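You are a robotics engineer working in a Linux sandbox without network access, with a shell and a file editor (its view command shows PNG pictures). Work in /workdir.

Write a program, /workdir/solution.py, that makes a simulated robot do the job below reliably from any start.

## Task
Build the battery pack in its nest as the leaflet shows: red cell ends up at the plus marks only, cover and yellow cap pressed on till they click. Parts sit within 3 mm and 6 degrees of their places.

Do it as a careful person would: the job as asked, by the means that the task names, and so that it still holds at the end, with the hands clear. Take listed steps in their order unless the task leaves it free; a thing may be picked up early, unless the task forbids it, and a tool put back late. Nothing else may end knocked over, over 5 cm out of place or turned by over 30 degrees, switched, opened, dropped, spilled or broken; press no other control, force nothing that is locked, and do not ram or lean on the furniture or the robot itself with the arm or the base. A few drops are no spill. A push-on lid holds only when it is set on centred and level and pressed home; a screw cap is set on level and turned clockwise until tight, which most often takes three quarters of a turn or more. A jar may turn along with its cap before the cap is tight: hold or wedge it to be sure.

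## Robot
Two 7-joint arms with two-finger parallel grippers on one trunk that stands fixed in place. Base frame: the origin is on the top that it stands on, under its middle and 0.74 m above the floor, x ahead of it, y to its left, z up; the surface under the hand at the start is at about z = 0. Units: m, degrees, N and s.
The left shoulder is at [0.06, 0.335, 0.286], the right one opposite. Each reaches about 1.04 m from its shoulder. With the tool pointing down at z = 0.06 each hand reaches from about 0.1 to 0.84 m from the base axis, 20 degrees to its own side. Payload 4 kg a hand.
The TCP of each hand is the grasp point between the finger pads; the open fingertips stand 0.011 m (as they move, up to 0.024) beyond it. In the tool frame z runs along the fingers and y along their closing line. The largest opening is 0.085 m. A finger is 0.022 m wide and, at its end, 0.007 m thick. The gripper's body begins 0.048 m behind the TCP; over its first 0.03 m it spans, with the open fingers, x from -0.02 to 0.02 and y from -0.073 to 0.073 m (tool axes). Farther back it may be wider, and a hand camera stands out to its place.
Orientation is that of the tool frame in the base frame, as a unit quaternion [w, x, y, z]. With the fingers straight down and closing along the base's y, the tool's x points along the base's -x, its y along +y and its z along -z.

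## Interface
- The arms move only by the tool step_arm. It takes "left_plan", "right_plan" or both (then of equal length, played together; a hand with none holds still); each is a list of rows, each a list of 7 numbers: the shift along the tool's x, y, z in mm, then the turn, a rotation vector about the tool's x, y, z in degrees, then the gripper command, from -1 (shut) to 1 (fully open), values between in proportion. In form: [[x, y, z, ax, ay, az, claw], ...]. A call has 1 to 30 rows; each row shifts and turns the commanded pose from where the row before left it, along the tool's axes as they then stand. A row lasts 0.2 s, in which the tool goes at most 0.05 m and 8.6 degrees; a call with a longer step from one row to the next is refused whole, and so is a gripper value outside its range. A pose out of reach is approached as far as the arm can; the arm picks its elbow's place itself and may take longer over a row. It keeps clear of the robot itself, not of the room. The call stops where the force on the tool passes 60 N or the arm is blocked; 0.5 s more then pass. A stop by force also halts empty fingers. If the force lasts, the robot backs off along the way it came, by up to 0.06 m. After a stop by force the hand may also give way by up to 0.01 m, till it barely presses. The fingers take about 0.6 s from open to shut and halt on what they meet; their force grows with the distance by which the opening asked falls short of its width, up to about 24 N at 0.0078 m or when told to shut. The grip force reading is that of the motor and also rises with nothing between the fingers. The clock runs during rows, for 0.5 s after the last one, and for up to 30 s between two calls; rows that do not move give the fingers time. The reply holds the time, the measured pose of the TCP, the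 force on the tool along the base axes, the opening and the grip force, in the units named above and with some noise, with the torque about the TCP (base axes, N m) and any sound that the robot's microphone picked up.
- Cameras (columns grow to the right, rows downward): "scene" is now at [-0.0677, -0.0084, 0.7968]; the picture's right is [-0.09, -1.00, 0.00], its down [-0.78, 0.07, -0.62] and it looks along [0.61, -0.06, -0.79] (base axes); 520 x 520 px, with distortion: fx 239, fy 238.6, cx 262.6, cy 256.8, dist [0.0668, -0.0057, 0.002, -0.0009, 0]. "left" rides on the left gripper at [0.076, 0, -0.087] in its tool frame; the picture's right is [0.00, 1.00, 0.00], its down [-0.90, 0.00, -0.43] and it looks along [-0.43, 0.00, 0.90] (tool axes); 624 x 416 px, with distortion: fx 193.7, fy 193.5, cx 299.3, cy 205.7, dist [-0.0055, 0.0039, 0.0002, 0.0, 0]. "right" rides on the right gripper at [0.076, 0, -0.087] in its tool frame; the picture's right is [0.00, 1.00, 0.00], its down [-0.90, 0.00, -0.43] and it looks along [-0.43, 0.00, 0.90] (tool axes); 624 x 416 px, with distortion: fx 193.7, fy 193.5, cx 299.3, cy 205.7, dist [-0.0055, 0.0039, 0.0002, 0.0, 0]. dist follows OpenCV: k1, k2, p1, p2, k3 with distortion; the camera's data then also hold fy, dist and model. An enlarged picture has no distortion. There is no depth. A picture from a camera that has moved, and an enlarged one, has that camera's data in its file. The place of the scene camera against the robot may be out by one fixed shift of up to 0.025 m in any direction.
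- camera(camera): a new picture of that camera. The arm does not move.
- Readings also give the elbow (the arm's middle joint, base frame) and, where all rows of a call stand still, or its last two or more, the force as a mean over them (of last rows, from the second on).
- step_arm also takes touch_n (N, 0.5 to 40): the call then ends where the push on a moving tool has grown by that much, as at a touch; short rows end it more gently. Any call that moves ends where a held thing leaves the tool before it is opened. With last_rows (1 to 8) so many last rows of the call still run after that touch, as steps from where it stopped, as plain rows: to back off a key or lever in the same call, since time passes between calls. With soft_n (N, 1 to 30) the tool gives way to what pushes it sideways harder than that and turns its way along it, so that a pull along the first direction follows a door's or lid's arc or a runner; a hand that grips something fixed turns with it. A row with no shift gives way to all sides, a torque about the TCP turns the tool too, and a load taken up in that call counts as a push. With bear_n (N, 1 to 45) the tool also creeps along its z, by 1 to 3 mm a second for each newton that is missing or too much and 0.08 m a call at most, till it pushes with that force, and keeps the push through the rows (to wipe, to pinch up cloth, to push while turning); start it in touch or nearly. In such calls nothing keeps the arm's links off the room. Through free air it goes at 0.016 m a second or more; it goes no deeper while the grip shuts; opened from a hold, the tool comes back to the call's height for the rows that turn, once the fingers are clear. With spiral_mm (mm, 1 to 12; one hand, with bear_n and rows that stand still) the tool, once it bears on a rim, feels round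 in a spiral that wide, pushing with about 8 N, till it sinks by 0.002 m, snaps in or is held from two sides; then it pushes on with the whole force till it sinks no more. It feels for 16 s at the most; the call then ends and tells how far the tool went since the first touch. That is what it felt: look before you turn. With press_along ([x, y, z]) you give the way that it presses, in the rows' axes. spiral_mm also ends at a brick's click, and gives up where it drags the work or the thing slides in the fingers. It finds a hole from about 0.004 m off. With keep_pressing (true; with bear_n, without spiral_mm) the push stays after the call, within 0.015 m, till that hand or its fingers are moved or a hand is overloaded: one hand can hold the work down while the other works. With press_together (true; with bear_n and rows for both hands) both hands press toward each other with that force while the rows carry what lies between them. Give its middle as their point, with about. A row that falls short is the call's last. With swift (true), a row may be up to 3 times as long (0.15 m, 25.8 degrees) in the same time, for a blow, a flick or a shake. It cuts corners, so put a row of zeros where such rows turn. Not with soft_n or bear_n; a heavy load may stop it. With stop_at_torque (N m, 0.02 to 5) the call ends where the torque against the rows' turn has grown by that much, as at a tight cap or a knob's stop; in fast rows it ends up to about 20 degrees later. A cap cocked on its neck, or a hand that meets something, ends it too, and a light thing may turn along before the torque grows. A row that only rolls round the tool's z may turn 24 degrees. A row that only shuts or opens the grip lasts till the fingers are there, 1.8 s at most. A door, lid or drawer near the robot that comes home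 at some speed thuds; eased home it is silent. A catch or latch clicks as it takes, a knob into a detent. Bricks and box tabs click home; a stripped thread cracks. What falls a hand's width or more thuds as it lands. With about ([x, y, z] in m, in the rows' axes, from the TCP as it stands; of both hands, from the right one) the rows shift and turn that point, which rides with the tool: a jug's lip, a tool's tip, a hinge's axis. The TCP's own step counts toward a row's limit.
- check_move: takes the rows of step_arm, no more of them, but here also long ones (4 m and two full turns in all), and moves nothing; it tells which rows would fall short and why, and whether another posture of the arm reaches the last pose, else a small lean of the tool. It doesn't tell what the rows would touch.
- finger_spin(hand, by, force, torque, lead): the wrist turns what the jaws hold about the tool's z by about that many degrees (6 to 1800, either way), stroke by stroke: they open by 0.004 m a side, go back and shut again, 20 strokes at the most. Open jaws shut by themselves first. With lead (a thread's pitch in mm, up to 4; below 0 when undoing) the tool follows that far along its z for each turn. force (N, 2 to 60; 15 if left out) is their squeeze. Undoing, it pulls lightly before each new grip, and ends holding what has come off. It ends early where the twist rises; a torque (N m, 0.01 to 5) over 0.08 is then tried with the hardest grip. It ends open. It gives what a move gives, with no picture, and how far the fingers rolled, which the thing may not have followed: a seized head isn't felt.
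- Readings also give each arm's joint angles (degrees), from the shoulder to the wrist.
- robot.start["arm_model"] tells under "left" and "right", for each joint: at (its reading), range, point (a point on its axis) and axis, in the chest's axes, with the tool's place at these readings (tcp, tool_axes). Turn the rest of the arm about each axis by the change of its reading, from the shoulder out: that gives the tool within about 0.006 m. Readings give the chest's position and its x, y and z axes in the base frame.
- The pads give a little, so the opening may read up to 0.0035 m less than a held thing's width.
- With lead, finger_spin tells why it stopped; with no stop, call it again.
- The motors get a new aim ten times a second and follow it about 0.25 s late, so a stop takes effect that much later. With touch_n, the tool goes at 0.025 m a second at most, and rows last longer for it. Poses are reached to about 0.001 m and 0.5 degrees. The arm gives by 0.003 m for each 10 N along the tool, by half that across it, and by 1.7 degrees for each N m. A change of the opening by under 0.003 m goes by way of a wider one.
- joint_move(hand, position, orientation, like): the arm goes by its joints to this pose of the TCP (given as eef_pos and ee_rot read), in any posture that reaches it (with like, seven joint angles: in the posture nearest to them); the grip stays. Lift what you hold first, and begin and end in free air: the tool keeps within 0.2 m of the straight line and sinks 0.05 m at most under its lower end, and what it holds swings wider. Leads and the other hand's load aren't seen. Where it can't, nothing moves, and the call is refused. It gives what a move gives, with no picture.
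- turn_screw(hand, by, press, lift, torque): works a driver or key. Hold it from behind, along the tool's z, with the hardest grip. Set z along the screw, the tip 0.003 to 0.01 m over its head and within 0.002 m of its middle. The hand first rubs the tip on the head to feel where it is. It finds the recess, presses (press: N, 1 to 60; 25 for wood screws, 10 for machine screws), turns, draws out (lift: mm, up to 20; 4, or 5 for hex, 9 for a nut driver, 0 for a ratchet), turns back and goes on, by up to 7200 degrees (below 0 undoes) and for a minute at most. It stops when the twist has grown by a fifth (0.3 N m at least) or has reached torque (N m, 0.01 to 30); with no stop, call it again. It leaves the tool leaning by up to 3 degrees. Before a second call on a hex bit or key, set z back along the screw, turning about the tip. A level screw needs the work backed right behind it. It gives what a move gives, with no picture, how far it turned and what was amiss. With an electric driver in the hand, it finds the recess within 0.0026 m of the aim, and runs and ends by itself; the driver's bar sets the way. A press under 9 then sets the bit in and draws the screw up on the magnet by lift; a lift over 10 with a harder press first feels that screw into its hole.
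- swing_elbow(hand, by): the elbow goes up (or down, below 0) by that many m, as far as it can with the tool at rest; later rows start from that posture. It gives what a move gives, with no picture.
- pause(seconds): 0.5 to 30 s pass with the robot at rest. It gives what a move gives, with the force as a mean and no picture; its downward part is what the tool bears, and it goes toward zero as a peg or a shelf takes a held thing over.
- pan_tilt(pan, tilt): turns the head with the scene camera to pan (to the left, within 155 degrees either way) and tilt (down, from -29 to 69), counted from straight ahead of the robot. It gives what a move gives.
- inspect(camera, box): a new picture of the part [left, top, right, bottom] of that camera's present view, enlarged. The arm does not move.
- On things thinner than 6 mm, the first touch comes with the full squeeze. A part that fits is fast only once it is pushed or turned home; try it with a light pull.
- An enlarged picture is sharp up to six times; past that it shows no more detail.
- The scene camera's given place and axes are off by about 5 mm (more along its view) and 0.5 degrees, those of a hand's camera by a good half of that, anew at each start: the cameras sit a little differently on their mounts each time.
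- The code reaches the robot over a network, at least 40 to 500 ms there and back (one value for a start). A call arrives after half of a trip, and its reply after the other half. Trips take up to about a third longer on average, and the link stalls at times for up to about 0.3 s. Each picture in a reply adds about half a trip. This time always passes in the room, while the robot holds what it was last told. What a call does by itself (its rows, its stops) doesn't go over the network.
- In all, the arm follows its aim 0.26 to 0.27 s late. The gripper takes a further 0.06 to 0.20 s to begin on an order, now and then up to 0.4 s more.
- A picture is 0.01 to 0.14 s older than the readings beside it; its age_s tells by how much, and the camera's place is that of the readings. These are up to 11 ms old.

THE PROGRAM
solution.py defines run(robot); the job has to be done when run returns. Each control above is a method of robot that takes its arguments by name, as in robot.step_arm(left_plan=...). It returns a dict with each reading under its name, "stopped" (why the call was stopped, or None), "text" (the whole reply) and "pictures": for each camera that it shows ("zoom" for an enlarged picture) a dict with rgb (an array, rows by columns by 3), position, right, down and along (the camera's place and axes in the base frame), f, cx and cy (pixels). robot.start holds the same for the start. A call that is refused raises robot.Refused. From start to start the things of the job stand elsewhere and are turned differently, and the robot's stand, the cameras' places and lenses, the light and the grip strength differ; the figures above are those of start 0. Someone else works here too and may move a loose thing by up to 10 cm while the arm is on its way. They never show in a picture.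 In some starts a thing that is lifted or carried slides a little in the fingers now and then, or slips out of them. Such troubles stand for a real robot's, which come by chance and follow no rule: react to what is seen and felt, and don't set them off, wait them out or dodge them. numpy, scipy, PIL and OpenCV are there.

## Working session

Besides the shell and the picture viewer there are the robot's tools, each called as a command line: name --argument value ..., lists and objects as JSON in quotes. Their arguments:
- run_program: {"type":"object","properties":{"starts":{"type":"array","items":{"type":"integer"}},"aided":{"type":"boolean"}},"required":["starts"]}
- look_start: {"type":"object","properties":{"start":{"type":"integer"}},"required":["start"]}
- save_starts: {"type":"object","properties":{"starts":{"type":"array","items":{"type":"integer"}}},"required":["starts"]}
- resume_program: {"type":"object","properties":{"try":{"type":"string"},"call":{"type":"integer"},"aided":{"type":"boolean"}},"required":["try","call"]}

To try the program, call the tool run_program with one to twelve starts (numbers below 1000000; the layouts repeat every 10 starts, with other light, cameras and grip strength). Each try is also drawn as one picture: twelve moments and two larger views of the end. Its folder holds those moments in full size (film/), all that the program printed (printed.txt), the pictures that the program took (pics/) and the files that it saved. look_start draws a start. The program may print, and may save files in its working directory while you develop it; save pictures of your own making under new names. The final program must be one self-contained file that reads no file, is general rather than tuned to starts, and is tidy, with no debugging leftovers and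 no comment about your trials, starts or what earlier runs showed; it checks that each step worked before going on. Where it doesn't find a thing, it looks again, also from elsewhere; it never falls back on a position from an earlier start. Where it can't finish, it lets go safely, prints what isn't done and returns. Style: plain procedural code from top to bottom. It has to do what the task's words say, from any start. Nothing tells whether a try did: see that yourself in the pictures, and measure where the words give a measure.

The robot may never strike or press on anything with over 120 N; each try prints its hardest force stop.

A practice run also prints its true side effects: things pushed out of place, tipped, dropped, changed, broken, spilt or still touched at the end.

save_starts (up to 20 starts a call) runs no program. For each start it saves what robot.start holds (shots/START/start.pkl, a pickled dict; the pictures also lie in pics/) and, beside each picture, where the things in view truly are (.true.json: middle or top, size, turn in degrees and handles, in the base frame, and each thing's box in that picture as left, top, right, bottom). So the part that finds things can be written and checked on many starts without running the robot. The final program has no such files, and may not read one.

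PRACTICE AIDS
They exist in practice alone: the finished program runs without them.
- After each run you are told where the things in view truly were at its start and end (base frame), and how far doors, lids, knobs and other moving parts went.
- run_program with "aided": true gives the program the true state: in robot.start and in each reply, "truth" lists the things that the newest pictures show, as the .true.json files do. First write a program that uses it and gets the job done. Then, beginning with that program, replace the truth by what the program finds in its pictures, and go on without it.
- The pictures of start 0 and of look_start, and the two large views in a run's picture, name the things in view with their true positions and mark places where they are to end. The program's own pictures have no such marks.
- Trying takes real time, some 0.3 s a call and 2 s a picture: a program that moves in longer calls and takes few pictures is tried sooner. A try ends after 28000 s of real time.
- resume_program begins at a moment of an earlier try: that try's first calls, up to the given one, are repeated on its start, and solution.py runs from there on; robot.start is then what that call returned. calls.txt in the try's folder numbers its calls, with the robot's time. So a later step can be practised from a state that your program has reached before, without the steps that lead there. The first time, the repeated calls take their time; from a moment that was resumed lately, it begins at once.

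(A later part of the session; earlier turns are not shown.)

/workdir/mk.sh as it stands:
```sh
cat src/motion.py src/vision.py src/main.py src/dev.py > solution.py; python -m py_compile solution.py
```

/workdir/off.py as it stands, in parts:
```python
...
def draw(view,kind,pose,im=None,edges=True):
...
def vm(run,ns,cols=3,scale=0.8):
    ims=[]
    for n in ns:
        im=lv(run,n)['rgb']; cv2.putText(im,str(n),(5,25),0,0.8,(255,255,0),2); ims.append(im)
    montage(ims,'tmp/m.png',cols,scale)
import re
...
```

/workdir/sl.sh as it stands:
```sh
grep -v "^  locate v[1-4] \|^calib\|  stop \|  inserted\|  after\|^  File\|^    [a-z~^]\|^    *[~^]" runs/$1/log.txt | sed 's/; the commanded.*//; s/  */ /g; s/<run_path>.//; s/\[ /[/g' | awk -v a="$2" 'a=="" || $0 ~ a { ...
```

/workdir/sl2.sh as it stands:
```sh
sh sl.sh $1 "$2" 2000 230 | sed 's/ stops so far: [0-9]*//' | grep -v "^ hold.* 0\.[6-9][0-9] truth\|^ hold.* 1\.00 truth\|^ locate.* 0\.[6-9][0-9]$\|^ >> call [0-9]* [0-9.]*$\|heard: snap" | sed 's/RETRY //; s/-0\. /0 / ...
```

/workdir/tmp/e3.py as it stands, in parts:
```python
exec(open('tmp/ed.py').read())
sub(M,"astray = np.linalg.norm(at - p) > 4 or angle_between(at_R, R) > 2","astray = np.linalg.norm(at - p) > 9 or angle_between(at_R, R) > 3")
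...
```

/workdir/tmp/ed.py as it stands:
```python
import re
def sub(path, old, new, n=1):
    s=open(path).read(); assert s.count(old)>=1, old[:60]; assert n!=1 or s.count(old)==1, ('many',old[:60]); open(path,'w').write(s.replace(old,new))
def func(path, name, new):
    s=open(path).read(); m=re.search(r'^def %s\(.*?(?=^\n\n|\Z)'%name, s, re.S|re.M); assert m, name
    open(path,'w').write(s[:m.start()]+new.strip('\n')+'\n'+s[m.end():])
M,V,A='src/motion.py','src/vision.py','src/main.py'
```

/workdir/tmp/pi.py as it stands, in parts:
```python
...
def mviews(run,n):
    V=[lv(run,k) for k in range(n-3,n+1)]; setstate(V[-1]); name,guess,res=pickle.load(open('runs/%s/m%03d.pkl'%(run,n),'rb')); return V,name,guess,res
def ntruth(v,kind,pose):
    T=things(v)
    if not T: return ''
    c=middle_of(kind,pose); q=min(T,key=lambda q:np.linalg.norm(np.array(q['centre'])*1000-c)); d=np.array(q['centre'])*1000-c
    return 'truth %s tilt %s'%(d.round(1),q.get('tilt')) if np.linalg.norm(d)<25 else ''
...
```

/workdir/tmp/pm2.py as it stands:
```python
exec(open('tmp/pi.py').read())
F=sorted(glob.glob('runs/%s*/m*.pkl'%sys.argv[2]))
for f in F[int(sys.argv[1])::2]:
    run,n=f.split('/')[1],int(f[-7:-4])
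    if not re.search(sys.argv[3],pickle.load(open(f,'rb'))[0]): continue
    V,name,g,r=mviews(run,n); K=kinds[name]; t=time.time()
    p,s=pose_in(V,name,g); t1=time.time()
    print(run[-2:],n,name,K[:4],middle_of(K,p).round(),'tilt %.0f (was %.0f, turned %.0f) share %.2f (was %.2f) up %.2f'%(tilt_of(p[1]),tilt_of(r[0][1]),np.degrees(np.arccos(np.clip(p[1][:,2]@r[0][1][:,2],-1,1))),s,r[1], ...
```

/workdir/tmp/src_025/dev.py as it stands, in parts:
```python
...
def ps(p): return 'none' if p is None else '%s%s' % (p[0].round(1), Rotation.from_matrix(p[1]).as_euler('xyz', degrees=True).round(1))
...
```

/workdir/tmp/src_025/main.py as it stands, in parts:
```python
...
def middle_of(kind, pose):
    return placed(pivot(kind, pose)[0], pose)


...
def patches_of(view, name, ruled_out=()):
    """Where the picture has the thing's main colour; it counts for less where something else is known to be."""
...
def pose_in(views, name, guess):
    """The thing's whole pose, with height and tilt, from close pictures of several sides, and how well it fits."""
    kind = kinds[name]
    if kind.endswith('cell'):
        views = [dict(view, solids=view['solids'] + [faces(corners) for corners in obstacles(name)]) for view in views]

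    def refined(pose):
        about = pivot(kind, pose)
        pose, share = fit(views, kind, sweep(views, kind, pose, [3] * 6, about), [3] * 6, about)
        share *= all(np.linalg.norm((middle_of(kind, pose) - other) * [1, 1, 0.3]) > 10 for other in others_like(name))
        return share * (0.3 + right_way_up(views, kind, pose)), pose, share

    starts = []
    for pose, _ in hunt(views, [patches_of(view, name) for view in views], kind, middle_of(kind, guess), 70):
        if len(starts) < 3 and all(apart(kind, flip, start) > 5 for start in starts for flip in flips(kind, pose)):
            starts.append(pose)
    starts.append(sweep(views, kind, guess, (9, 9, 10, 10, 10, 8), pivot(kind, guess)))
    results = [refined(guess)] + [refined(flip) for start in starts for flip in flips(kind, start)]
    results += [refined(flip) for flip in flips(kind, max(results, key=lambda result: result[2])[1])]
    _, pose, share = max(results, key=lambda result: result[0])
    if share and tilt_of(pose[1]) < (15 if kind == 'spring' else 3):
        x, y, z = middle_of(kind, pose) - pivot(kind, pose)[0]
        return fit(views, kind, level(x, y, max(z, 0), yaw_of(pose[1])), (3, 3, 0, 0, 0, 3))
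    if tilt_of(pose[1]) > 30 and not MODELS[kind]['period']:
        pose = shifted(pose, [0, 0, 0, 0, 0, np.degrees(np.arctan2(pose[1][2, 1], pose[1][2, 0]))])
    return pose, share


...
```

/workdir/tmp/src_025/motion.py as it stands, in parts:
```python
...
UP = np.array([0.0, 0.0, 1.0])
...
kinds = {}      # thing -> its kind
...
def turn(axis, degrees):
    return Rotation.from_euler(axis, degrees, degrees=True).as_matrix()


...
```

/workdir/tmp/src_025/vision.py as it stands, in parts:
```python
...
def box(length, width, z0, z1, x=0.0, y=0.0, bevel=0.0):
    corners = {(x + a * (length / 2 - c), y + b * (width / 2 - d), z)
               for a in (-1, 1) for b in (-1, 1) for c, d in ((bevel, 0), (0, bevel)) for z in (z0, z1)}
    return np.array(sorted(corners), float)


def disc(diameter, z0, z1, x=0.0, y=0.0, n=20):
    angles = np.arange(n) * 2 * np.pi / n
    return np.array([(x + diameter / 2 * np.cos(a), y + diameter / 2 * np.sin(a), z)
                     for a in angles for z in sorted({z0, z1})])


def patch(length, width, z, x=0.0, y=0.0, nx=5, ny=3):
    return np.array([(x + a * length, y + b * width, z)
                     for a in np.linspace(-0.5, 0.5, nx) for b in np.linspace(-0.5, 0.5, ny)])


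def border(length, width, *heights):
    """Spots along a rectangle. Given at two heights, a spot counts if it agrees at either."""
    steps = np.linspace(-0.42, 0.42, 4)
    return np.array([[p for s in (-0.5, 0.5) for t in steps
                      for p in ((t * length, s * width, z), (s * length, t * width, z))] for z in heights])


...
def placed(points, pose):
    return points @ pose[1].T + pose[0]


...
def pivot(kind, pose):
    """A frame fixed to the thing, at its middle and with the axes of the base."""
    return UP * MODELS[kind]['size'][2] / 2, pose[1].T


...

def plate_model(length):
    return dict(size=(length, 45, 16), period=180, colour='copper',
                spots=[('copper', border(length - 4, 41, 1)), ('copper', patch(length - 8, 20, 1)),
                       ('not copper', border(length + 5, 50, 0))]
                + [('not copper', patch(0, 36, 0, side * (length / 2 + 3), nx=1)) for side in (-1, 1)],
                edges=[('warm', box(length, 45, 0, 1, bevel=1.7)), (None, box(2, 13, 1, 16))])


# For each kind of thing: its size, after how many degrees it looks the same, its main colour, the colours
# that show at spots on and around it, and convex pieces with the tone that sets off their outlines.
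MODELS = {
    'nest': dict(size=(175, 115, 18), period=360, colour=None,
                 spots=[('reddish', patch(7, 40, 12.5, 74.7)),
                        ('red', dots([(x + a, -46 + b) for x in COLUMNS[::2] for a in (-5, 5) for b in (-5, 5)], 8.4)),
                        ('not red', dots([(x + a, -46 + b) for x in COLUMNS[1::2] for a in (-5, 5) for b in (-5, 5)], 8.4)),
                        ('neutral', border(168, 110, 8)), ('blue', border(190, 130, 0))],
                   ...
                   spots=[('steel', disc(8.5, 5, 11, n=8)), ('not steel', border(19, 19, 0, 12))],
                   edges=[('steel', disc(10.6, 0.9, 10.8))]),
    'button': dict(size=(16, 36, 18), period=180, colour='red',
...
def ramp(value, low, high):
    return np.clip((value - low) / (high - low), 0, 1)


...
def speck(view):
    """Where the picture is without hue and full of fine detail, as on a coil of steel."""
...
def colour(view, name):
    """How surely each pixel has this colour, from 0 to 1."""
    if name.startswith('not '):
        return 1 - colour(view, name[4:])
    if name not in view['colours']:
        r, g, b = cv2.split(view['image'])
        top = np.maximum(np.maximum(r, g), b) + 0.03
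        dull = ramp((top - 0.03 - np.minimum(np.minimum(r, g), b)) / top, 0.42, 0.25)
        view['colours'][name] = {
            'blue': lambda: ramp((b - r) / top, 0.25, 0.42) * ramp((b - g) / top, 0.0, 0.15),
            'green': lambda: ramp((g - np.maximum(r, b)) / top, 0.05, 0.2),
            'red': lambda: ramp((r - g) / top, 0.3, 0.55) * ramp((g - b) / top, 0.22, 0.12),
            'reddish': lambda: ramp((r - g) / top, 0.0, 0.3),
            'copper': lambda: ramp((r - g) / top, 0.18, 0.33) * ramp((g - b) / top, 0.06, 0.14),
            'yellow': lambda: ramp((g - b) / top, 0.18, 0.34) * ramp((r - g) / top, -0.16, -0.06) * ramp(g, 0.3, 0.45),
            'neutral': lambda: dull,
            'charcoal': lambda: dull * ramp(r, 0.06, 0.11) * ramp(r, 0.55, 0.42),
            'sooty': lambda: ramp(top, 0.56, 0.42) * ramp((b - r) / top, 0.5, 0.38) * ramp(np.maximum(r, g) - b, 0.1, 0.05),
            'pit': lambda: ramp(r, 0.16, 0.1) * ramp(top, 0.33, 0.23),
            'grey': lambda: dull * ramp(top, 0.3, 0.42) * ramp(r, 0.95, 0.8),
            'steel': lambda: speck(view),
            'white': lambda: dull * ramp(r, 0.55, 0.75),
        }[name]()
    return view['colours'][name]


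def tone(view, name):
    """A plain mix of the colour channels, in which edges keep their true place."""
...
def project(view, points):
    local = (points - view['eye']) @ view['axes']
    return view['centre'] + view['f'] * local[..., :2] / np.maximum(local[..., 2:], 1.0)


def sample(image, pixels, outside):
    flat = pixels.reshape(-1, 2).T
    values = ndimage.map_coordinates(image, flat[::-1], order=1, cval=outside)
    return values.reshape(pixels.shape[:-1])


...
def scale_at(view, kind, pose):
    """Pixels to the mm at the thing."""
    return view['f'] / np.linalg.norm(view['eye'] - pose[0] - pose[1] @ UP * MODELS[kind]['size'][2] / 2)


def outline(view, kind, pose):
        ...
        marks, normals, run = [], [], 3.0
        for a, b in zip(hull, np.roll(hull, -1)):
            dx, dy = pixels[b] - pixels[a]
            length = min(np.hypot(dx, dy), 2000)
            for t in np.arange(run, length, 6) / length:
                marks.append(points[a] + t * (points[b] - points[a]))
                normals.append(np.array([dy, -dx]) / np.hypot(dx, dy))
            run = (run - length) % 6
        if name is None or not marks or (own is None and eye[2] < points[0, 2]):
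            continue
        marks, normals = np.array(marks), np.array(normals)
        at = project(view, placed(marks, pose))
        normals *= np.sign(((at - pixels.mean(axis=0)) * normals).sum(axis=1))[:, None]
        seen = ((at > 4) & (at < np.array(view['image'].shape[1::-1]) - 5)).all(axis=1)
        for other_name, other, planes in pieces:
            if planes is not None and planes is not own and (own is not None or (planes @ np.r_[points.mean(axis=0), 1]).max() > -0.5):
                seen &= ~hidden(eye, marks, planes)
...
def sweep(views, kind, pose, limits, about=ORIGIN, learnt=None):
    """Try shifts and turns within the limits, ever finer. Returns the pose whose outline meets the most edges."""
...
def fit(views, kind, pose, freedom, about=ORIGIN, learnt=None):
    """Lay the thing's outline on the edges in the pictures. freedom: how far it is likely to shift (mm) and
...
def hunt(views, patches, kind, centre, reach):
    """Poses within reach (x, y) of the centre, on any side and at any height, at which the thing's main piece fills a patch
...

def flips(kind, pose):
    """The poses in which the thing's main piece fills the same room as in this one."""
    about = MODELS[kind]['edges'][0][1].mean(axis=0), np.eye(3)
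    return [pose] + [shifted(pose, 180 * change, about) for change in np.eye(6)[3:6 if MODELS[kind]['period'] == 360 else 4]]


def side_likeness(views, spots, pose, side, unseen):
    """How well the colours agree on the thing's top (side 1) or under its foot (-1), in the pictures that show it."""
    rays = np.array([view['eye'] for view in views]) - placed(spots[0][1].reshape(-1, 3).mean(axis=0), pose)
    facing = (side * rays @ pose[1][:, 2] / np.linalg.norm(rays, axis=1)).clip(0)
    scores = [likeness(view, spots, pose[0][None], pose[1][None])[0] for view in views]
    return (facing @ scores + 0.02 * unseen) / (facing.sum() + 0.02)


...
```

```bash
cd /workdir; ls runs/025_start61/film; python -c "
from PIL import Image
print(Image.open('runs/025_start61/film.png').size)
import glob
for f in sorted(glob.glob('runs/025_start61/film/*')): print(f, Image.open(f).size if f.endswith(('png','jpg')) else '')"; for r in runs/025_*; do echo $r $(grep -c "heard: snap" $r/log.txt) $(grep -c "heard:.*pop" $r/log.txt) $(grep -c RETRY $r/log.txt) $(grep -o "heard: [a-z]*" $r/log.txt | sort | uniq -c | tr '\n' ' ') $(tail -1 $r/log.txt); done
```

```text
00_0s.png
01_43s.png
02_85s.png
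03_121s.png
04_175s.png
05_247s.png
06_309s.png
07_430s.png
08_598s.png
09_741s.png
10_868s.png
11_1011s.png
(1280, 1000)
runs/025_start61/film/00_0s.png (640, 400)
runs/025_start61/film/01_43s.png (640, 400)
runs/025_start61/film/02_85s.png (640, 400)
runs/025_start61/film/03_121s.png (640, 400)
runs/025_start61/film/04_175s.png (640, 400)
runs/025_start61/film/05_247s.png (640, 400)
runs/025_start61/film/06_309s.png (640, 400)
runs/025_start61/film/07_430s.png (640, 400)
runs/025_start61/film/08_598s.png (640, 400)
runs/025_start61/film/09_741s.png (640, 400)
runs/025_start61/film/10_868s.png (640, 400)
runs/025_start61/film/11_1011s.png (640, 400)
runs/025_start52 2 0 0 2 heard: snap END 373 695.9 real 815
runs/025_start60 2 0 0 2 heard: snap END 343 707.1 real 818
runs/025_start61 2 0 20 2 heard: snap 1 heard: thud END 560 1010.5 real 1178
runs/025_start62 2 0 0 2 heard: snap END 343 639.0 real 763
runs/025_start63 2 0 4 2 heard: snap 1 heard: thud END 397 790.8 real 909
runs/025_start64 2 0 0 2 heard: snap END 356 792.5 real 877
runs/025_start65 2 0 6 2 heard: snap END 438 963.8 real 1065
runs/025_start66 2 0 0 2 heard: snap END 366 811.2 real 891
runs/025_start67 2 0 0 2 heard: snap END 357 710.1 real 833
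runs/025_start68 2 0 9 2 heard: snap END 472 1043.3 real 1106
runs/025_start69 2 0 0 2 heard: snap END 352 730.0 real 834
runs/025_start70 2 0 0 2 heard: snap END 346 661.6 real 771
```

View /workdir/runs/025_start61/film.png

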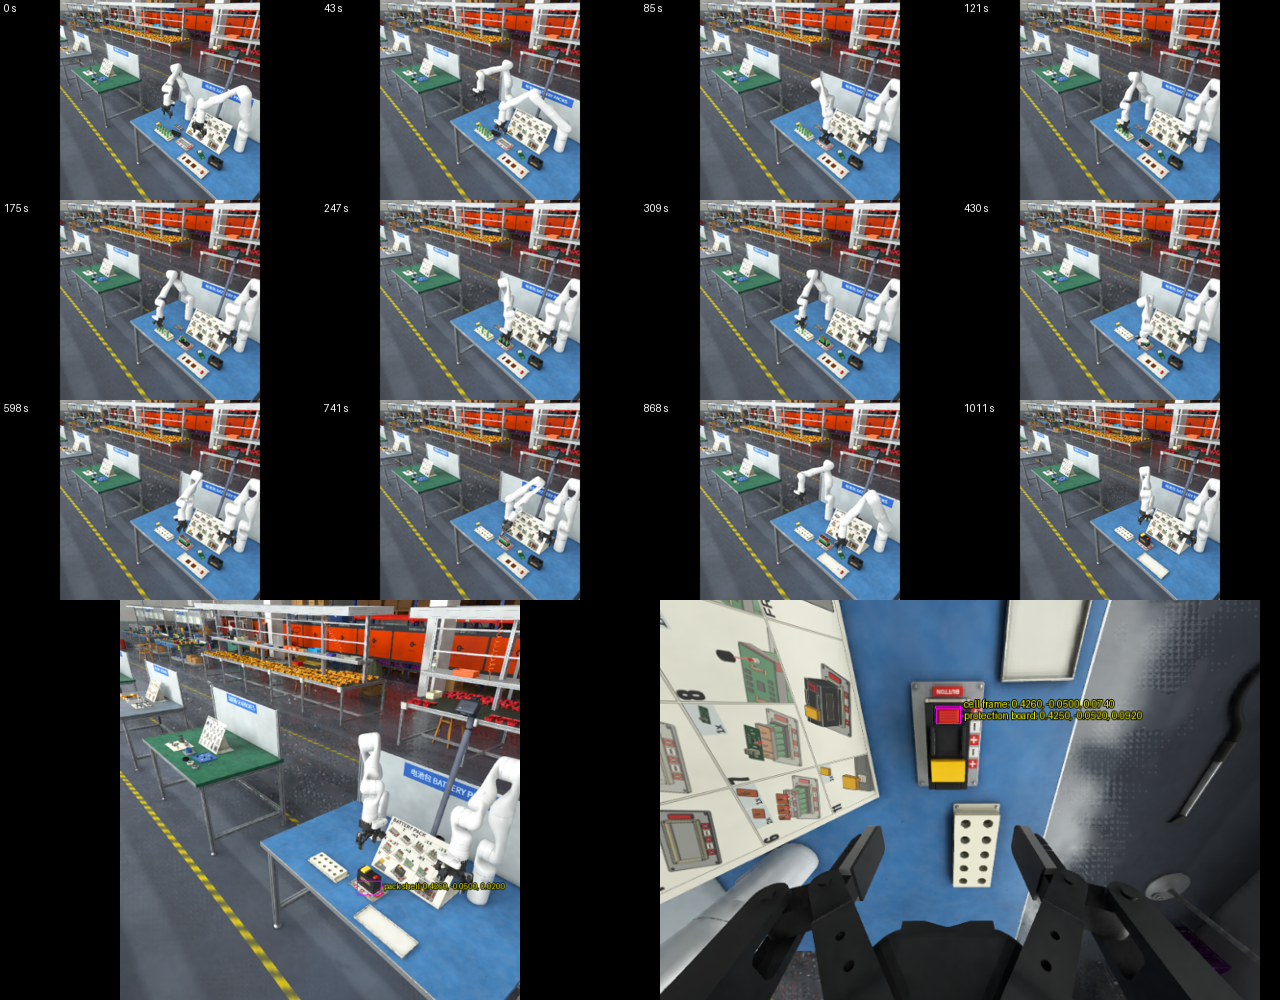

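```bash
cd /workdir && sh sl2.sh 025_start61 "^narrow plate call" 75
```

```text
narrow plate call 207 t 374.5
 locate v53 narrow plate [562.3 78.1 4 ][0 0 91.1] 1.00
 picked left psi 181 grip [0 0 30.3] held [0 0 31.6] w 1.6 f 32.1 lean 0
 >> call 218 395.0 heard: thud stopped in row 13 (left hand): the held thing left the tool
 Trouble: stopped in row 13 (left hand): the held thing left the tool
 locate v56 narrow plate none 0.00
 hunt v57 narrow plate [507.4 -28 26.3][-86 16.2 45.3] 0.51
 measure v61 narrow plate [507.4 -28 26.3][-86 16.2 45.3] -> [501.9 -41 -0.1][-0.1 7.1 138.9] tilt 7 share 0.54 
 picked right psi 229 grip [0 -12.2 32.6] held [5.2 0 34 ] w 1.2 f 31.3 lean 30
 hold v65 [-0.2 0 -0.1] [-0.1 -0.4 -0.2] 0.62 
 measure v70 narrow plate [425.1 -93.4 77.2][0 0 89.9] -> [425.2 -84.7 84.8][-0.4 -60.7 89.9] tilt 61 share 0.75 
 Trouble: the narrow plate does not sit right call 257
 go_home right [-11 43 -80 91 43 82 91]
 measure v75 narrow plate [425.4 -84.8 84.7][-0.2 -60.5 89.7] -> [425 -84.5 84.9][-0.4 -60.7 89.9] tilt 61 share 0.77 
 Trouble: the fingers did not close on the narrow plate call 275
 measure v81 narrow plate [426.1 -81.1 84.9][-0.6 -60.4 89.6] -> [426.2 -80.8 85.1][-0.6 -61.3 89.7] tilt 61 share 0.82 
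 Trouble: the fingers did not close on the narrow plate call 294
 measure v87 narrow plate [426.2 -80.8 85 ][-0.8 -61.5 89.8] -> [426.1 -80.9 84.5][-0.5 -61.2 89.6] tilt 61 share 0.82 
 picked right psi 89 grip [17.8 0 21.1] held [-6.9 0 26.5] w 44.9 f 38.6 lean 55
 >> call 314 592.0 stopped in row 3 (right hand): the held thing left the tool
 Trouble: the narrow plate could not be lifted call 314
 measure v94 narrow plate [426.1 -80.9 84.9][-1.1 -61.5 90.6] -> [426.2 -80.8 85 ][0.4 61.1 -89.8] tilt 61 share 0.81 
 Trouble: the fingers did not close on the narrow plate call 332
 go_home left [61 57 17 25 4 118 43]
 measure v100 narrow plate [434.2 -78.6 85.3][0.8 61.3 -88.1] -> [522 -77.9 20.3][-107.8 -18.9 102 ] tilt 107 share 0.51 
 measure v104 narrow plate [522 -77.9 20.3][-107.8 -18.9 102 ] -> [535.3 -83.6 1.1][0 0 5.6] tilt 0 share 0.99 
 picked right psi 276 grip [0 0 30.3] held [-0.1 0 29.6] w 1.8 f 31.7 lean 0
 hold v107 [3.7 0.2 -12.4] [0 -43.6 0 ] 0.83 SLID 
 hold v108 [0.5 -0.1 -0.4] [0.1 -0.5 -0.1] 0.76 
 hold v109 [0.4 -0.1 -0.4] [0.1 -0.5 -0.1] 0.75 
 hold v110 [0.5 -0.1 -0.5] [0.1 -0.4 -0.1] 0.75 
 hold v111 [0.5 -0.1 -0.5] [0.1 -0.4 -0.1] 0.74 
 hold v112 [0.4 0 -0.3] [0 -0.5 0 ] 0.74 
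 hold v113 [0.5 0 -0.5] [0.1 -0.5 -0.1] 0.77 
 hold v114 [0.5 -0.1 -0.5] [0 -0.4 -0.1] 0.76 
 hold v115 [0.4 -0.1 -0.4] [0 -0.4 -0.1] 0.72 
 hold v116 [0.4 -0.1 -0.4] [0.1 -0.4 -0.1] 0.77 
 hold v117 [0.3 -0.1 -0.3] [0.1 -0.2 -0.1] 0.71 
 hold v118 [0.3 -0.1 -0.3] [0 -0.3 0 ] 0.73 
 hold v119 [0 0 0] [0 -0.2 0 ] 0.70 
 hold v120 [-0.2 -0.1 0.2] [0 -0.2 0 ] 0.73 
 hold v121 [-0.2 -0.1 0.2] [0 -0.2 0 ] 0.74 
 Trouble: the narrow plate does not go in call 409
 set_down [552 -84 0][0 0 90] got [0.4 -0.3 46.4]
 go_home right [85 25 57 116 18 14 -53]
 measure v126 narrow plate [563.1 -85.7 0 ][0 0 89.6] -> [563.3 -85.8 0.7][0 0 -90.3] tilt 0 share 1.00 
 picked right psi 180 grip [0 0 30.3] held [0.4 0 29.9] w 1.4 f 31.9 lean 0
 hold v129 [0.2 0 0 ] [0 0.7 -0.1] 0.86 
other wide plate call 442 t 812.3
 locate v131 wide plate [561 130 4][0 0 91.1] 0.57
 picked left psi 181 grip [0 0 30.3] held [-0.4 0 29.8] w 1.5 f 32.0 lean 0
 hold v133 [-0.3 -0.1 0.1] [0.1 -1.3 0 ] 0.91 
wide plate call 460 t 842.0
 locate v135 wide plate [559.9 190.9 4 ][0 0 91.1] 0.57
 picked left psi 181 grip [0 0 30.3] held [0.2 0 30.6] w 1.7 f 32.0 lean 0
 hold v137 [-0.3 -0.1 0.1] [0.1 -1.1 -0.2] 0.86 
board call 474 t 863.6
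 picked left psi 65 grip [-26 0 30.5] held [-26.9 0 30.5] w 32.0 f 39.0 lean 0
 hold v141 [0 0 -0.1] [-0.1 0 0 ] 0.85 
spring call 488 t 886.4
 picked left psi 180 grip [4 0 28] held [4.6 0 27.5] w 11.0 f 38.9 lean 0
 hold v146 [0 -0.2 -0.1] [-0.2 -0.2 0 ] 0.78 
button call 504 t 910.8
 picked left psi 91 grip [0 0 30] held [0.8 0 29.9] w 26.2 f 38.9 lean 0
 hold v150 [0 0 0] [0.1 0 0 ] 0.95 
cover call 518 t 933.4
 picked left psi 99 grip [0 0 61.9] held [-0.1 0 61.1] w 56.0 f 38.9 lean 0
 hold v154 [0.1 0 0 ] [0 0.1 0 ] 0.77 
cap call 534 t 965.5
 picked right psi 80 grip [0 0 25] held [0.1 0 25.3] w 45.1 f 38.6 lean 0
 hold v158 [0 0 -0.1] [0 -0.3 0.1] 0.80 
END 560 1010.5 real 1178
```

```bash
cd /workdir && for s in 63 65 68; do echo == $s; grep -A1 -B1 "RETRY" runs/025_start$s/log.txt | grep -v "^--\|>> call [0-9]* [0-9.]*$" | cut -c1-200 | sed 's/RETRY //; s/-0\. /0 /g; s/\. / /g; s/\.\]/]/g; s/  */ /g'; done; grep -h SLID runs/025*/log.txt | wc -l
```

```text
== 63
 stop 202 [ 378.7 -219.5 69.6] [0.7, 0.3, 0.4] w 0.0
 <run_path>.Trouble: stopped in row 11 (right hand): the held thing left the tool; the commanded pose is now the measured one call 202 [ 379 -220 70] [ 18 28 -2 125 3 27 -97]
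 locate v49 frame none 0.00
 hunt v50 frame [ 354.7 -302.4 5.5][ -1.2 0.8 -68.6] 0.82
 measure v54 frame [ 354.7 -302.4 5.5][ -1.2 0.8 -68.6] -> [ 353.9 -301.8 0.1][ 0 0 110.9] tilt 0 share 0.88 
 locate v55 frame [ 354.1 -301.6 0.1][ 0 0 110.9] 0.97
 stop 293 [384.5 75.2 103.8] [-0.1, 0.1, 1.6] w 0.0
 <run_path>.Trouble: stopped in row 10 (left hand): the held thing left the tool; the commanded pose is now the measured one call 293 [384 75 104] [ 13 35 -37 109 29 45 33]
 locate v74 board [385.4 137.1 0 ][ 0 0 85.9] 0.51
 measure v78 board [385.4 137.1 0 ][ 0 0 85.9] -> [385.6 136.9 0.3][ 0 0 85.9] tilt 0 share 0.99 
 locate v79 board [385.6 137.2 0.3][ 0 0 85.9] 1.00
== 65
 stop 74 [ 508 -156.9 103.7] [0.2, 0.2, 0.1] w 0.0
 <run_path>.Trouble: the cell 7 could not be lifted call 74
 locate v23 plus cell [ 507.7 -157.7 6 ][0 0 0] 1.00
 measure v27 cell 7 [ 507.7 -157.7 6 ][0 0 0] -> [ 507.8 -157.8 5.8][ 0 0 39.5] tilt 0 share 0.97 
 locate v28 plus cell [ 507.8 -157.7 5.8][0 0 0] 1.00
 stop 157 [ 509.6 -284.9 104.3] [0.0, -0.9, 0.4] w 0.0002
 <run_path>.Trouble: the cell 10 could not be lifted call 157
 locate v41 plus cell [ 507.8 -283.6 6 ][0 0 0] 0.98
 measure v45 cell 10 [ 507.8 -283.6 6 ][0 0 0] -> [ 507.9 -283.9 5.7][0 0 1.3] tilt 0 share 0.98 
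 locate v46 plus cell [ 508.1 -283.6 5.7][0 0 0] 0.99
 stop 328 [383.6 142 146.8] [0.8, -0.3, 0.1] w 0.0004
 <run_path>.Trouble: stopped in row 7 (left hand): the held thing left the tool; the commanded pose is now the measured one call 328 [384 142 147] [ 4 26 -35 113 19 48 49]
 locate v80 board [343 229.2 0 ][ 0 0 -68.3] 0.04
 hunt v81 board [366 184.7 16.9][ 146.6 -2.3 -100.8] 0.77
 measure v85 board [366 184.7 16.9][ 146.6 -2.3 -100.8] -> [362.7 185.9 4.5][-11.7 0.1 78.1] tilt 12 share 0.97 
 picked left psi 78 grip [-26 0 30.5] held [-25.5 0 30.6] w 32.0 f 27.7 lean 0
== 68
 stop 36 [ 379 -256.8 57.3] [0.4, -0.3, 0.3] w 0.0
 <run_path>.Trouble: the shell could not be lifted call 36
 locate v16 shell [ 380.4 -249 0 ][ 0 0 72.4] 0.77
 measure v20 shell [ 380.4 -249 0 ][ 0 0 72.4] -> [ 380.9 -248.8 1.1][ 0 0 72.3] tilt 0 share 0.55 
 locate v21 shell [ 381 -248.3 1.1][ 0 0 72.2] 0.82
 stop 124 [437 -50.8 175.1] [0.4, -0.9, 0.7] w 0.0
 <run_path>.Trouble: stopped in row 16 (right hand): the held thing left the tool; the commanded pose is now the measured one call 124 [437 -51 175] [ 22 31 -23 93 14 59 -48]
 locate v36 plus cell none 0.00
 hunt v37 plus cell [ 469.6 -179.6 29.2][-147.2 -71.5 118.7] 0.83
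 measure v41 cell 9 [ 469.6 -179.6 29.2][-147.2 -71.5 118.7] -> [ 410.3 -148.8 9.6][180 -89.9 -19.2] tilt 90 share 0.95 
 picked right psi 161 grip [22.4 0.7 59 ] held [-35.7 -0.7 52 ] w 18.2 f 24.9 lean 55
 stop 153 [567.9 -99.5 59.3] [0.8, 0.2, 0.6] w 0.0182
 set_down [552 -84 0][ 0 0 -45] got [-0.3 -0.3 0.3]
 go_home right [ -9 76 -75 33 15 110 100]
 locate v46 plus cell [551.5 -83.5 0 ][0 0 0] 1.00
 measure v50 cell 9 [551.5 -83.5 0 ][0 0 0] -> [551.6 -83.8 0.5][ 0 0 -110] tilt 0 share 1.00 
 locate v51 plus cell [551.7 -83.4 0.5][0 0 0] 1.00
 stop 394 [442.3 68.9 73.9] [2.1, -0.7, 2.2] w 0.0002
 <run_path>.Trouble: stopped in row 10 (left hand): the held thing left the tool; the commanded pose is now the measured one call 394 [442 69 74] [ 14 42 -33 100 30 46 23]
 locate v101 button none 0.00
 hunt v102 button [439.2 193.6 21 ][-160.3 2.5 -76.3] 0.77
 measure v106 button [439.2 193.6 21 ][-160.3 2.5 -76.3] -> [444.8 195.9 10.6][ 31 2.9 -73.8] tilt 31 share 0.87 
 picked right psi 284 grip [ 0 0 30] held [-0.1 0 29.8] w 26.1 f 25.0 lean 0
5
```

```bash
cd /workdir && cat > tmp/q.py <<'E'
exec(open('tmp/pi.py').read())
MODELS['narrow plate']['edges'][1]=('warm',MODELS['narrow plate']['edges'][1][1]);MODELS['wide plate']['edges'][1]=('warm',MODELS['wide plate']['edges'][1][1])
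ims=[]
for run,n in (('022_start53',59),('025_start61',61),('025_start61',70),('025_start61',104),('022_start53',67)):
    V,name,g,r=mviews(run,n); p=r[0]; K=kinds[name]
    for mode in (0,1):
      for v in V:
        u=project(v,middle_of(K,p)).astype(int); h=int(scale_at(v,K,p)*36)
        src=v['rgb'] if mode==0 else np.dstack([(patches_of(v,name)*255).astype(np.uint8)]*3)
        im=np.pad(src,((200,200),(200,200),(0,0)))[u[1]+200-h:u[1]+200+h,u[0]+200-h:u[0]+200+h]
        ims.append(cv2.resize(im,(200,200),interpolation=cv2.INTER_CUBIC))
cv2.imwrite('tmp/m.png',np.vstack([np.hstack(ims[k:k+8]) for k in range(0,len(ims),8)])[...,::-1])
E
python tmp/q.py
```

```text
(no output)
```

View /workdir/tmp/m.png

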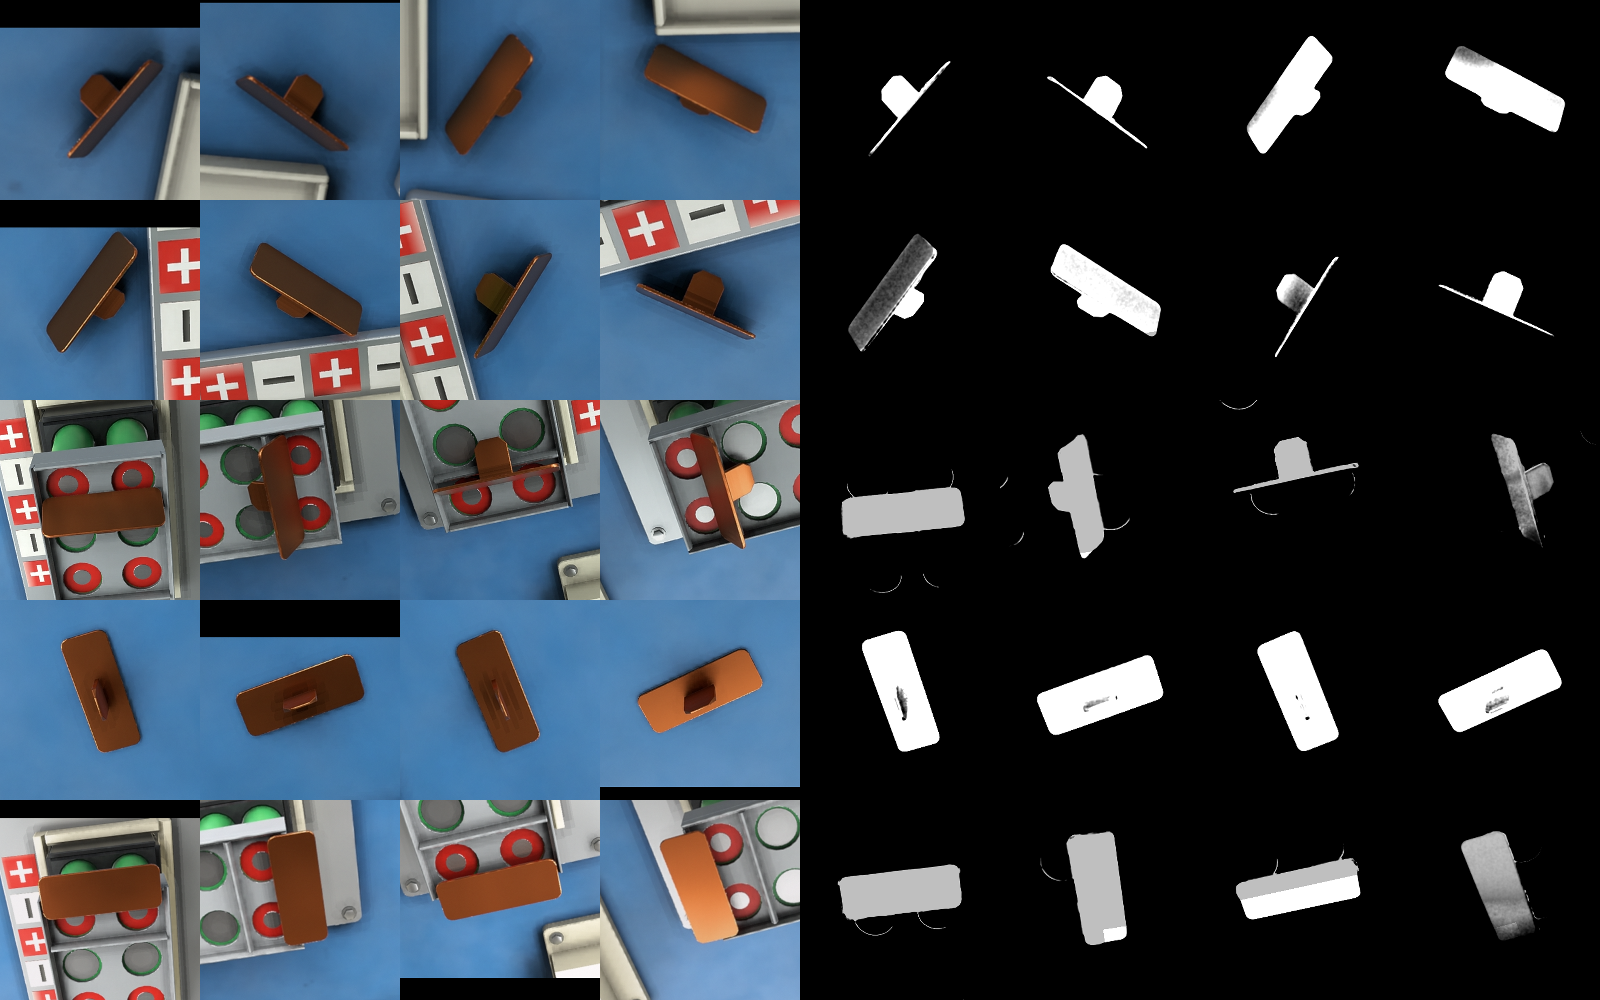

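```bash
cd /workdir && cat > tmp/e4.py <<'E'
exec(open('tmp/ed.py').read())
func(V,'plate_model','''
def plate_model(length):
    return dict(size=(length, 45, 16), period=180, colour='copper',
                spots=[('copper', border(length - 4, 41, 1)), ('copper', patch(length - 8, 20, 1)),
                       ('not copper', border(length + 5, 50, 0))]
                + [('not copper', patch(0, 36, 0, side * (length / 2 + 3), nx=1)) for side in (-1, 1)],
                edges=[('warm', box(length, 45, 0, 1, bevel=1.7)), ('warm', np.vstack([box(2, 13.5, 1, 13), box(2, 9, 15.5, 15.5)]))],
                top=[('edged', box(0, 13, 4, 9))],
                props=[turn('y', 180 - np.degrees(np.arctan2(14.3, length / 2 - 1))), turn('x', 137)])
''')
sub(V,"""            'steel': lambda: speck(view),
""","""            'steel': lambda: speck(view),
            'edged': lambda: ramp(ndimage.maximum_filter(np.hypot(*np.gradient(tone(view, 'shade'))), 7), 0.008, 0.025),
""")
sub(V,"if name is None or not marks or","if not marks or")
func(V,'right_way_up','''
def coil_likeness(view, pose):
    """How well the stripes on the spring run across its axis, from 0 to 1."""
    middle, end = project(view, placed(np.outer([6, 12], UP), pose))
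    spots = middle + patch(6, 6, 0, nx=13, ny=13)[:, :2] * scale_at(view, 'spring', pose)
    slopes = np.array([sample(slope, spots, 0) for slope in np.gradient(tone(view, 'shade'))[::-1]])
    return np.sum(((end - middle) @ slopes) ** 2) / (np.sum((end - middle) ** 2) * np.sum(slopes ** 2) + 1e-9)


def right_way_up(views, kind, pose):
    """How surely the thing's top is where the pose has it, from 0 to 1. Of a cell, the redder end is plus."""
    if kind == 'spring':
        return np.mean([coil_likeness(view, pose) for view in views])
    if kind.endswith('cell'):
        top, foot = (side_likeness(views, [('reddish', disc(11, z, z))], pose, side, 0.25) for z, side in ((65, 1), (0, -1)))
        return 0.5 + (top - foot) * (0.5 if kind == 'plus cell' else -0.5)
    spots = [(name, points) for name, points in MODELS[kind]['spots'] if not name.startswith(('not', 'blue'))]
    unseen = {'button': 0.85, 'narrow plate': 0.4, 'wide plate': 0.4}.get(kind, 0.15)
    return side_likeness(views, MODELS[kind].get('top', spots), pose, 1, unseen)
''')
sub(A,"""    starts.append(sweep(views, kind, guess, (9, 9, 10, 10, 10, 8), pivot(kind, guess)))
""","""    starts.append(sweep(views, kind, guess, (9, 9, 10, 10, 10, 8), pivot(kind, guess)))
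    starts += [propped(views, kind, starts[0], R) for R in MODELS[kind].get('props', ())]
""")
sub(V,"def flips(kind, pose):",'''def propped(views, kind, near, R):
    """The pose that fits best among those near this one in which the thing lies tilted as R says."""
    middle, results = MODELS[kind]['edges'][0][1].mean(axis=0), []
    for yaw in range(0, 360, 30):
        turned = turn('z', yaw) @ R
        pose, about = (placed(middle, near) - turned @ middle, turned), (middle, turned.T)
        pose[0][2] = max(pose[0][2], -(MODELS[kind]['edges'][0][1] @ turned[2]).min())
        results.append(fit(views, kind, sweep(views, kind, pose, (8, 8, 5, 0, 0, 16), about), (3, 3, 3, 0, 0, 3), about))
    return max(results, key=lambda result: result[1] * (0.3 + right_way_up(views, kind, result[0])))[0]


def flips(kind, pose):''')
sub(V,"edges=[('steel', disc(10.6, 0.9, 10.8))]),","edges=[('steel', disc(10.6, 0.9, 10.8))], props=[turn('y', 90)]),")
E
python tmp/e4.py; sh mk.sh
sed -i "s/    if not re.search(sys.argv\[3\]/    if run[-2:] in ('53','58') and n not in (59,67,72,145,151) or not re.search(sys.argv[3]/" tmp/pm2.py
(OMP_NUM_THREADS=1 python tmp/pm2.py 0 02 'plate|spring' > tmp/o0.txt 2>&1 &  OMP_NUM_THREADS=1 python tmp/pm2.py 1 02 'plate|spring' > tmp/o1.txt 2>&1; wait); sort -k1,1n -k2,2n tmp/o0.txt tmp/o1.txt
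```

```text
45 28 wide plate wide [552. 171.   6.] tilt 142 (was 38, turned 180) share 0.99 (was 1.00) up 0.40 truth [0.3 0.2 0.9] tilt 142 9s
53 59 narrow plate narr [533.  22.  12.] tilt 62 (was 17, turned 79) share 0.72 (was 0.53) up 0.56 truth [ -5.1 -11.8  -7.5] tilt 119 10s
53 67 narrow plate narr [ 427. -105.   74.] tilt 178 (was 0, turned 178) share 0.89 (was 0.86) up 0.40 truth [-0.7 -0.1  0.6] tilt 178 9s
53 72 narrow plate narr [ 427. -105.   74.] tilt 178 (was 0, turned 178) share 0.90 (was 0.92) up 0.40 truth [-0.6 -0.2  0.6] tilt 178 9s
55 77 spring spri [521. 300.  10.] tilt 0 (was 0, turned 0) share 0.74 (was 0.73) up 0.75  4s
56 137 spring spri [435. 164.   7.] tilt 83 (was 44, turned 127) share 0.50 (was 0.38) up 0.93  4s
56 146 spring spri [435. 165.   7.] tilt 96 (was 0, turned 96) share 0.55 (was 0.37) up 0.93  4s
58 145 wide plate wide [496. -13.   7.] tilt 142 (was 38, turned 180) share 0.92 (was 0.93) up 0.40 truth [ 0.4 -0.   0.5] tilt 142 9s
58 151 wide plate wide [496. -13.   7.] tilt 142 (was 38, turned 180) share 0.96 (was 0.98) up 0.40 truth [0.3 0.1 0.1] tilt 142 9s
61 61 narrow plate narr [501. -40.   8.] tilt 6 (was 7, turned 1) share 0.54 (was 0.54) up 0.88  9s
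61 70 narrow plate narr [425. -79.  81.] tilt 120 (was 61, turned 180) share 0.71 (was 0.75) up 0.40  9s
61 75 narrow plate narr [425. -78.  81.] tilt 120 (was 61, turned 180) share 0.70 (was 0.77) up 0.40  9s
61 81 narrow plate narr [426. -75.  82.] tilt 119 (was 61, turned 180) share 0.78 (was 0.82) up 0.40  9s
61 87 narrow plate narr [426. -75.  81.] tilt 119 (was 61, turned 180) share 0.78 (was 0.82) up 0.40  8s
61 94 narrow plate narr [426. -75.  82.] tilt 119 (was 61, turned 180) share 0.78 (was 0.81) up 0.40  9s
61 100 narrow plate narr [533. -81.  -1.] tilt 143 (was 107, turned 71) share 0.46 (was 0.51) up 0.40  5s
61 104 narrow plate narr [535. -84.   9.] tilt 0 (was 0, turned 0) share 0.99 (was 0.99) up 1.00  9s
61 126 narrow plate narr [563. -86.   9.] tilt 0 (was 0, turned 0) share 1.00 (was 1.00) up 0.99  9s
```

```bash
cd /workdir && cat > tmp/q.py <<'E'
exec(open('tmp/pi.py').read())
ims=[]
for run,n in (('022_start53',59),('025_start61',61)):
    V,name,g,r=mviews(run,n); K=kinds[name]
    H=hunt(V,[patches_of(v,name) for v in V],K,middle_of(K,g),70)
    print([(ps(p),round(s,2)) for p,s in H[:3]])
    p=propped(V,K,H[0][0],MODELS[K]['props'][0]); print(ps(p),middle_of(K,p),ntruth(V[-1],K,p))
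    about=pivot(K,p); q,s=fit(V,K,sweep(V,K,p,[3]*6,about),[3]*6,about); print(ps(q),s,right_way_up(V,K,q))
    for v in V:
        u=project(v,middle_of(K,p)).astype(int); h=int(scale_at(v,K,p)*36)
        im=np.pad(draw(v,K,q),((200,200),(200,200),(0,0)))[u[1]+200-h:u[1]+200+h,u[0]+200-h:u[0]+200+h]
        ims.append(cv2.resize(im,(350,350),interpolation=cv2.INTER_CUBIC))
cv2.imwrite('tmp/m.png',np.vstack([np.hstack(ims[k:k+4]) for k in range(0,len(ims),4)])[...,::-1])
E
python tmp/q.py
```

```text
[('[530.2  13.    3.4] [  -1.    19.6 -113.2]', np.float64(0.33)), ('[529.5  13.1   5.2] [ 176.7   19.2 -115.5]', np.float64(0.33)), ('[529.2  13.6   3.8] [  1.8 -20.5  66.5]', np.float64(0.33))]
[530.8  16.1   8.3] [180.   62.3  67.6] [528.05   9.56   4.62] truth [-0.1  0.4 -0.6] tilt 119
[530.7  16.1   8.2] [179.6  61.5  67.3] 0.8477611940298507 0.4
[('[499.5 -42.4   1.6] [-178.7   -1.6  139. ]', np.float64(0.25)), ('[500.2 -41.6   0.7] [  1.   -2.8 138.4]', np.float64(0.24)), ('[500.8 -41.5   0.2] [  0.2   1.1 138.6]', np.float64(0.24))]
[505.3 -43.7   8.5] [180.   62.3 -41.1] [500.01 -39.09   4.75] 
[505.3 -43.7   8.5] [-179.7   60.8  -40.8] 0.8253012048192772 0.4
```

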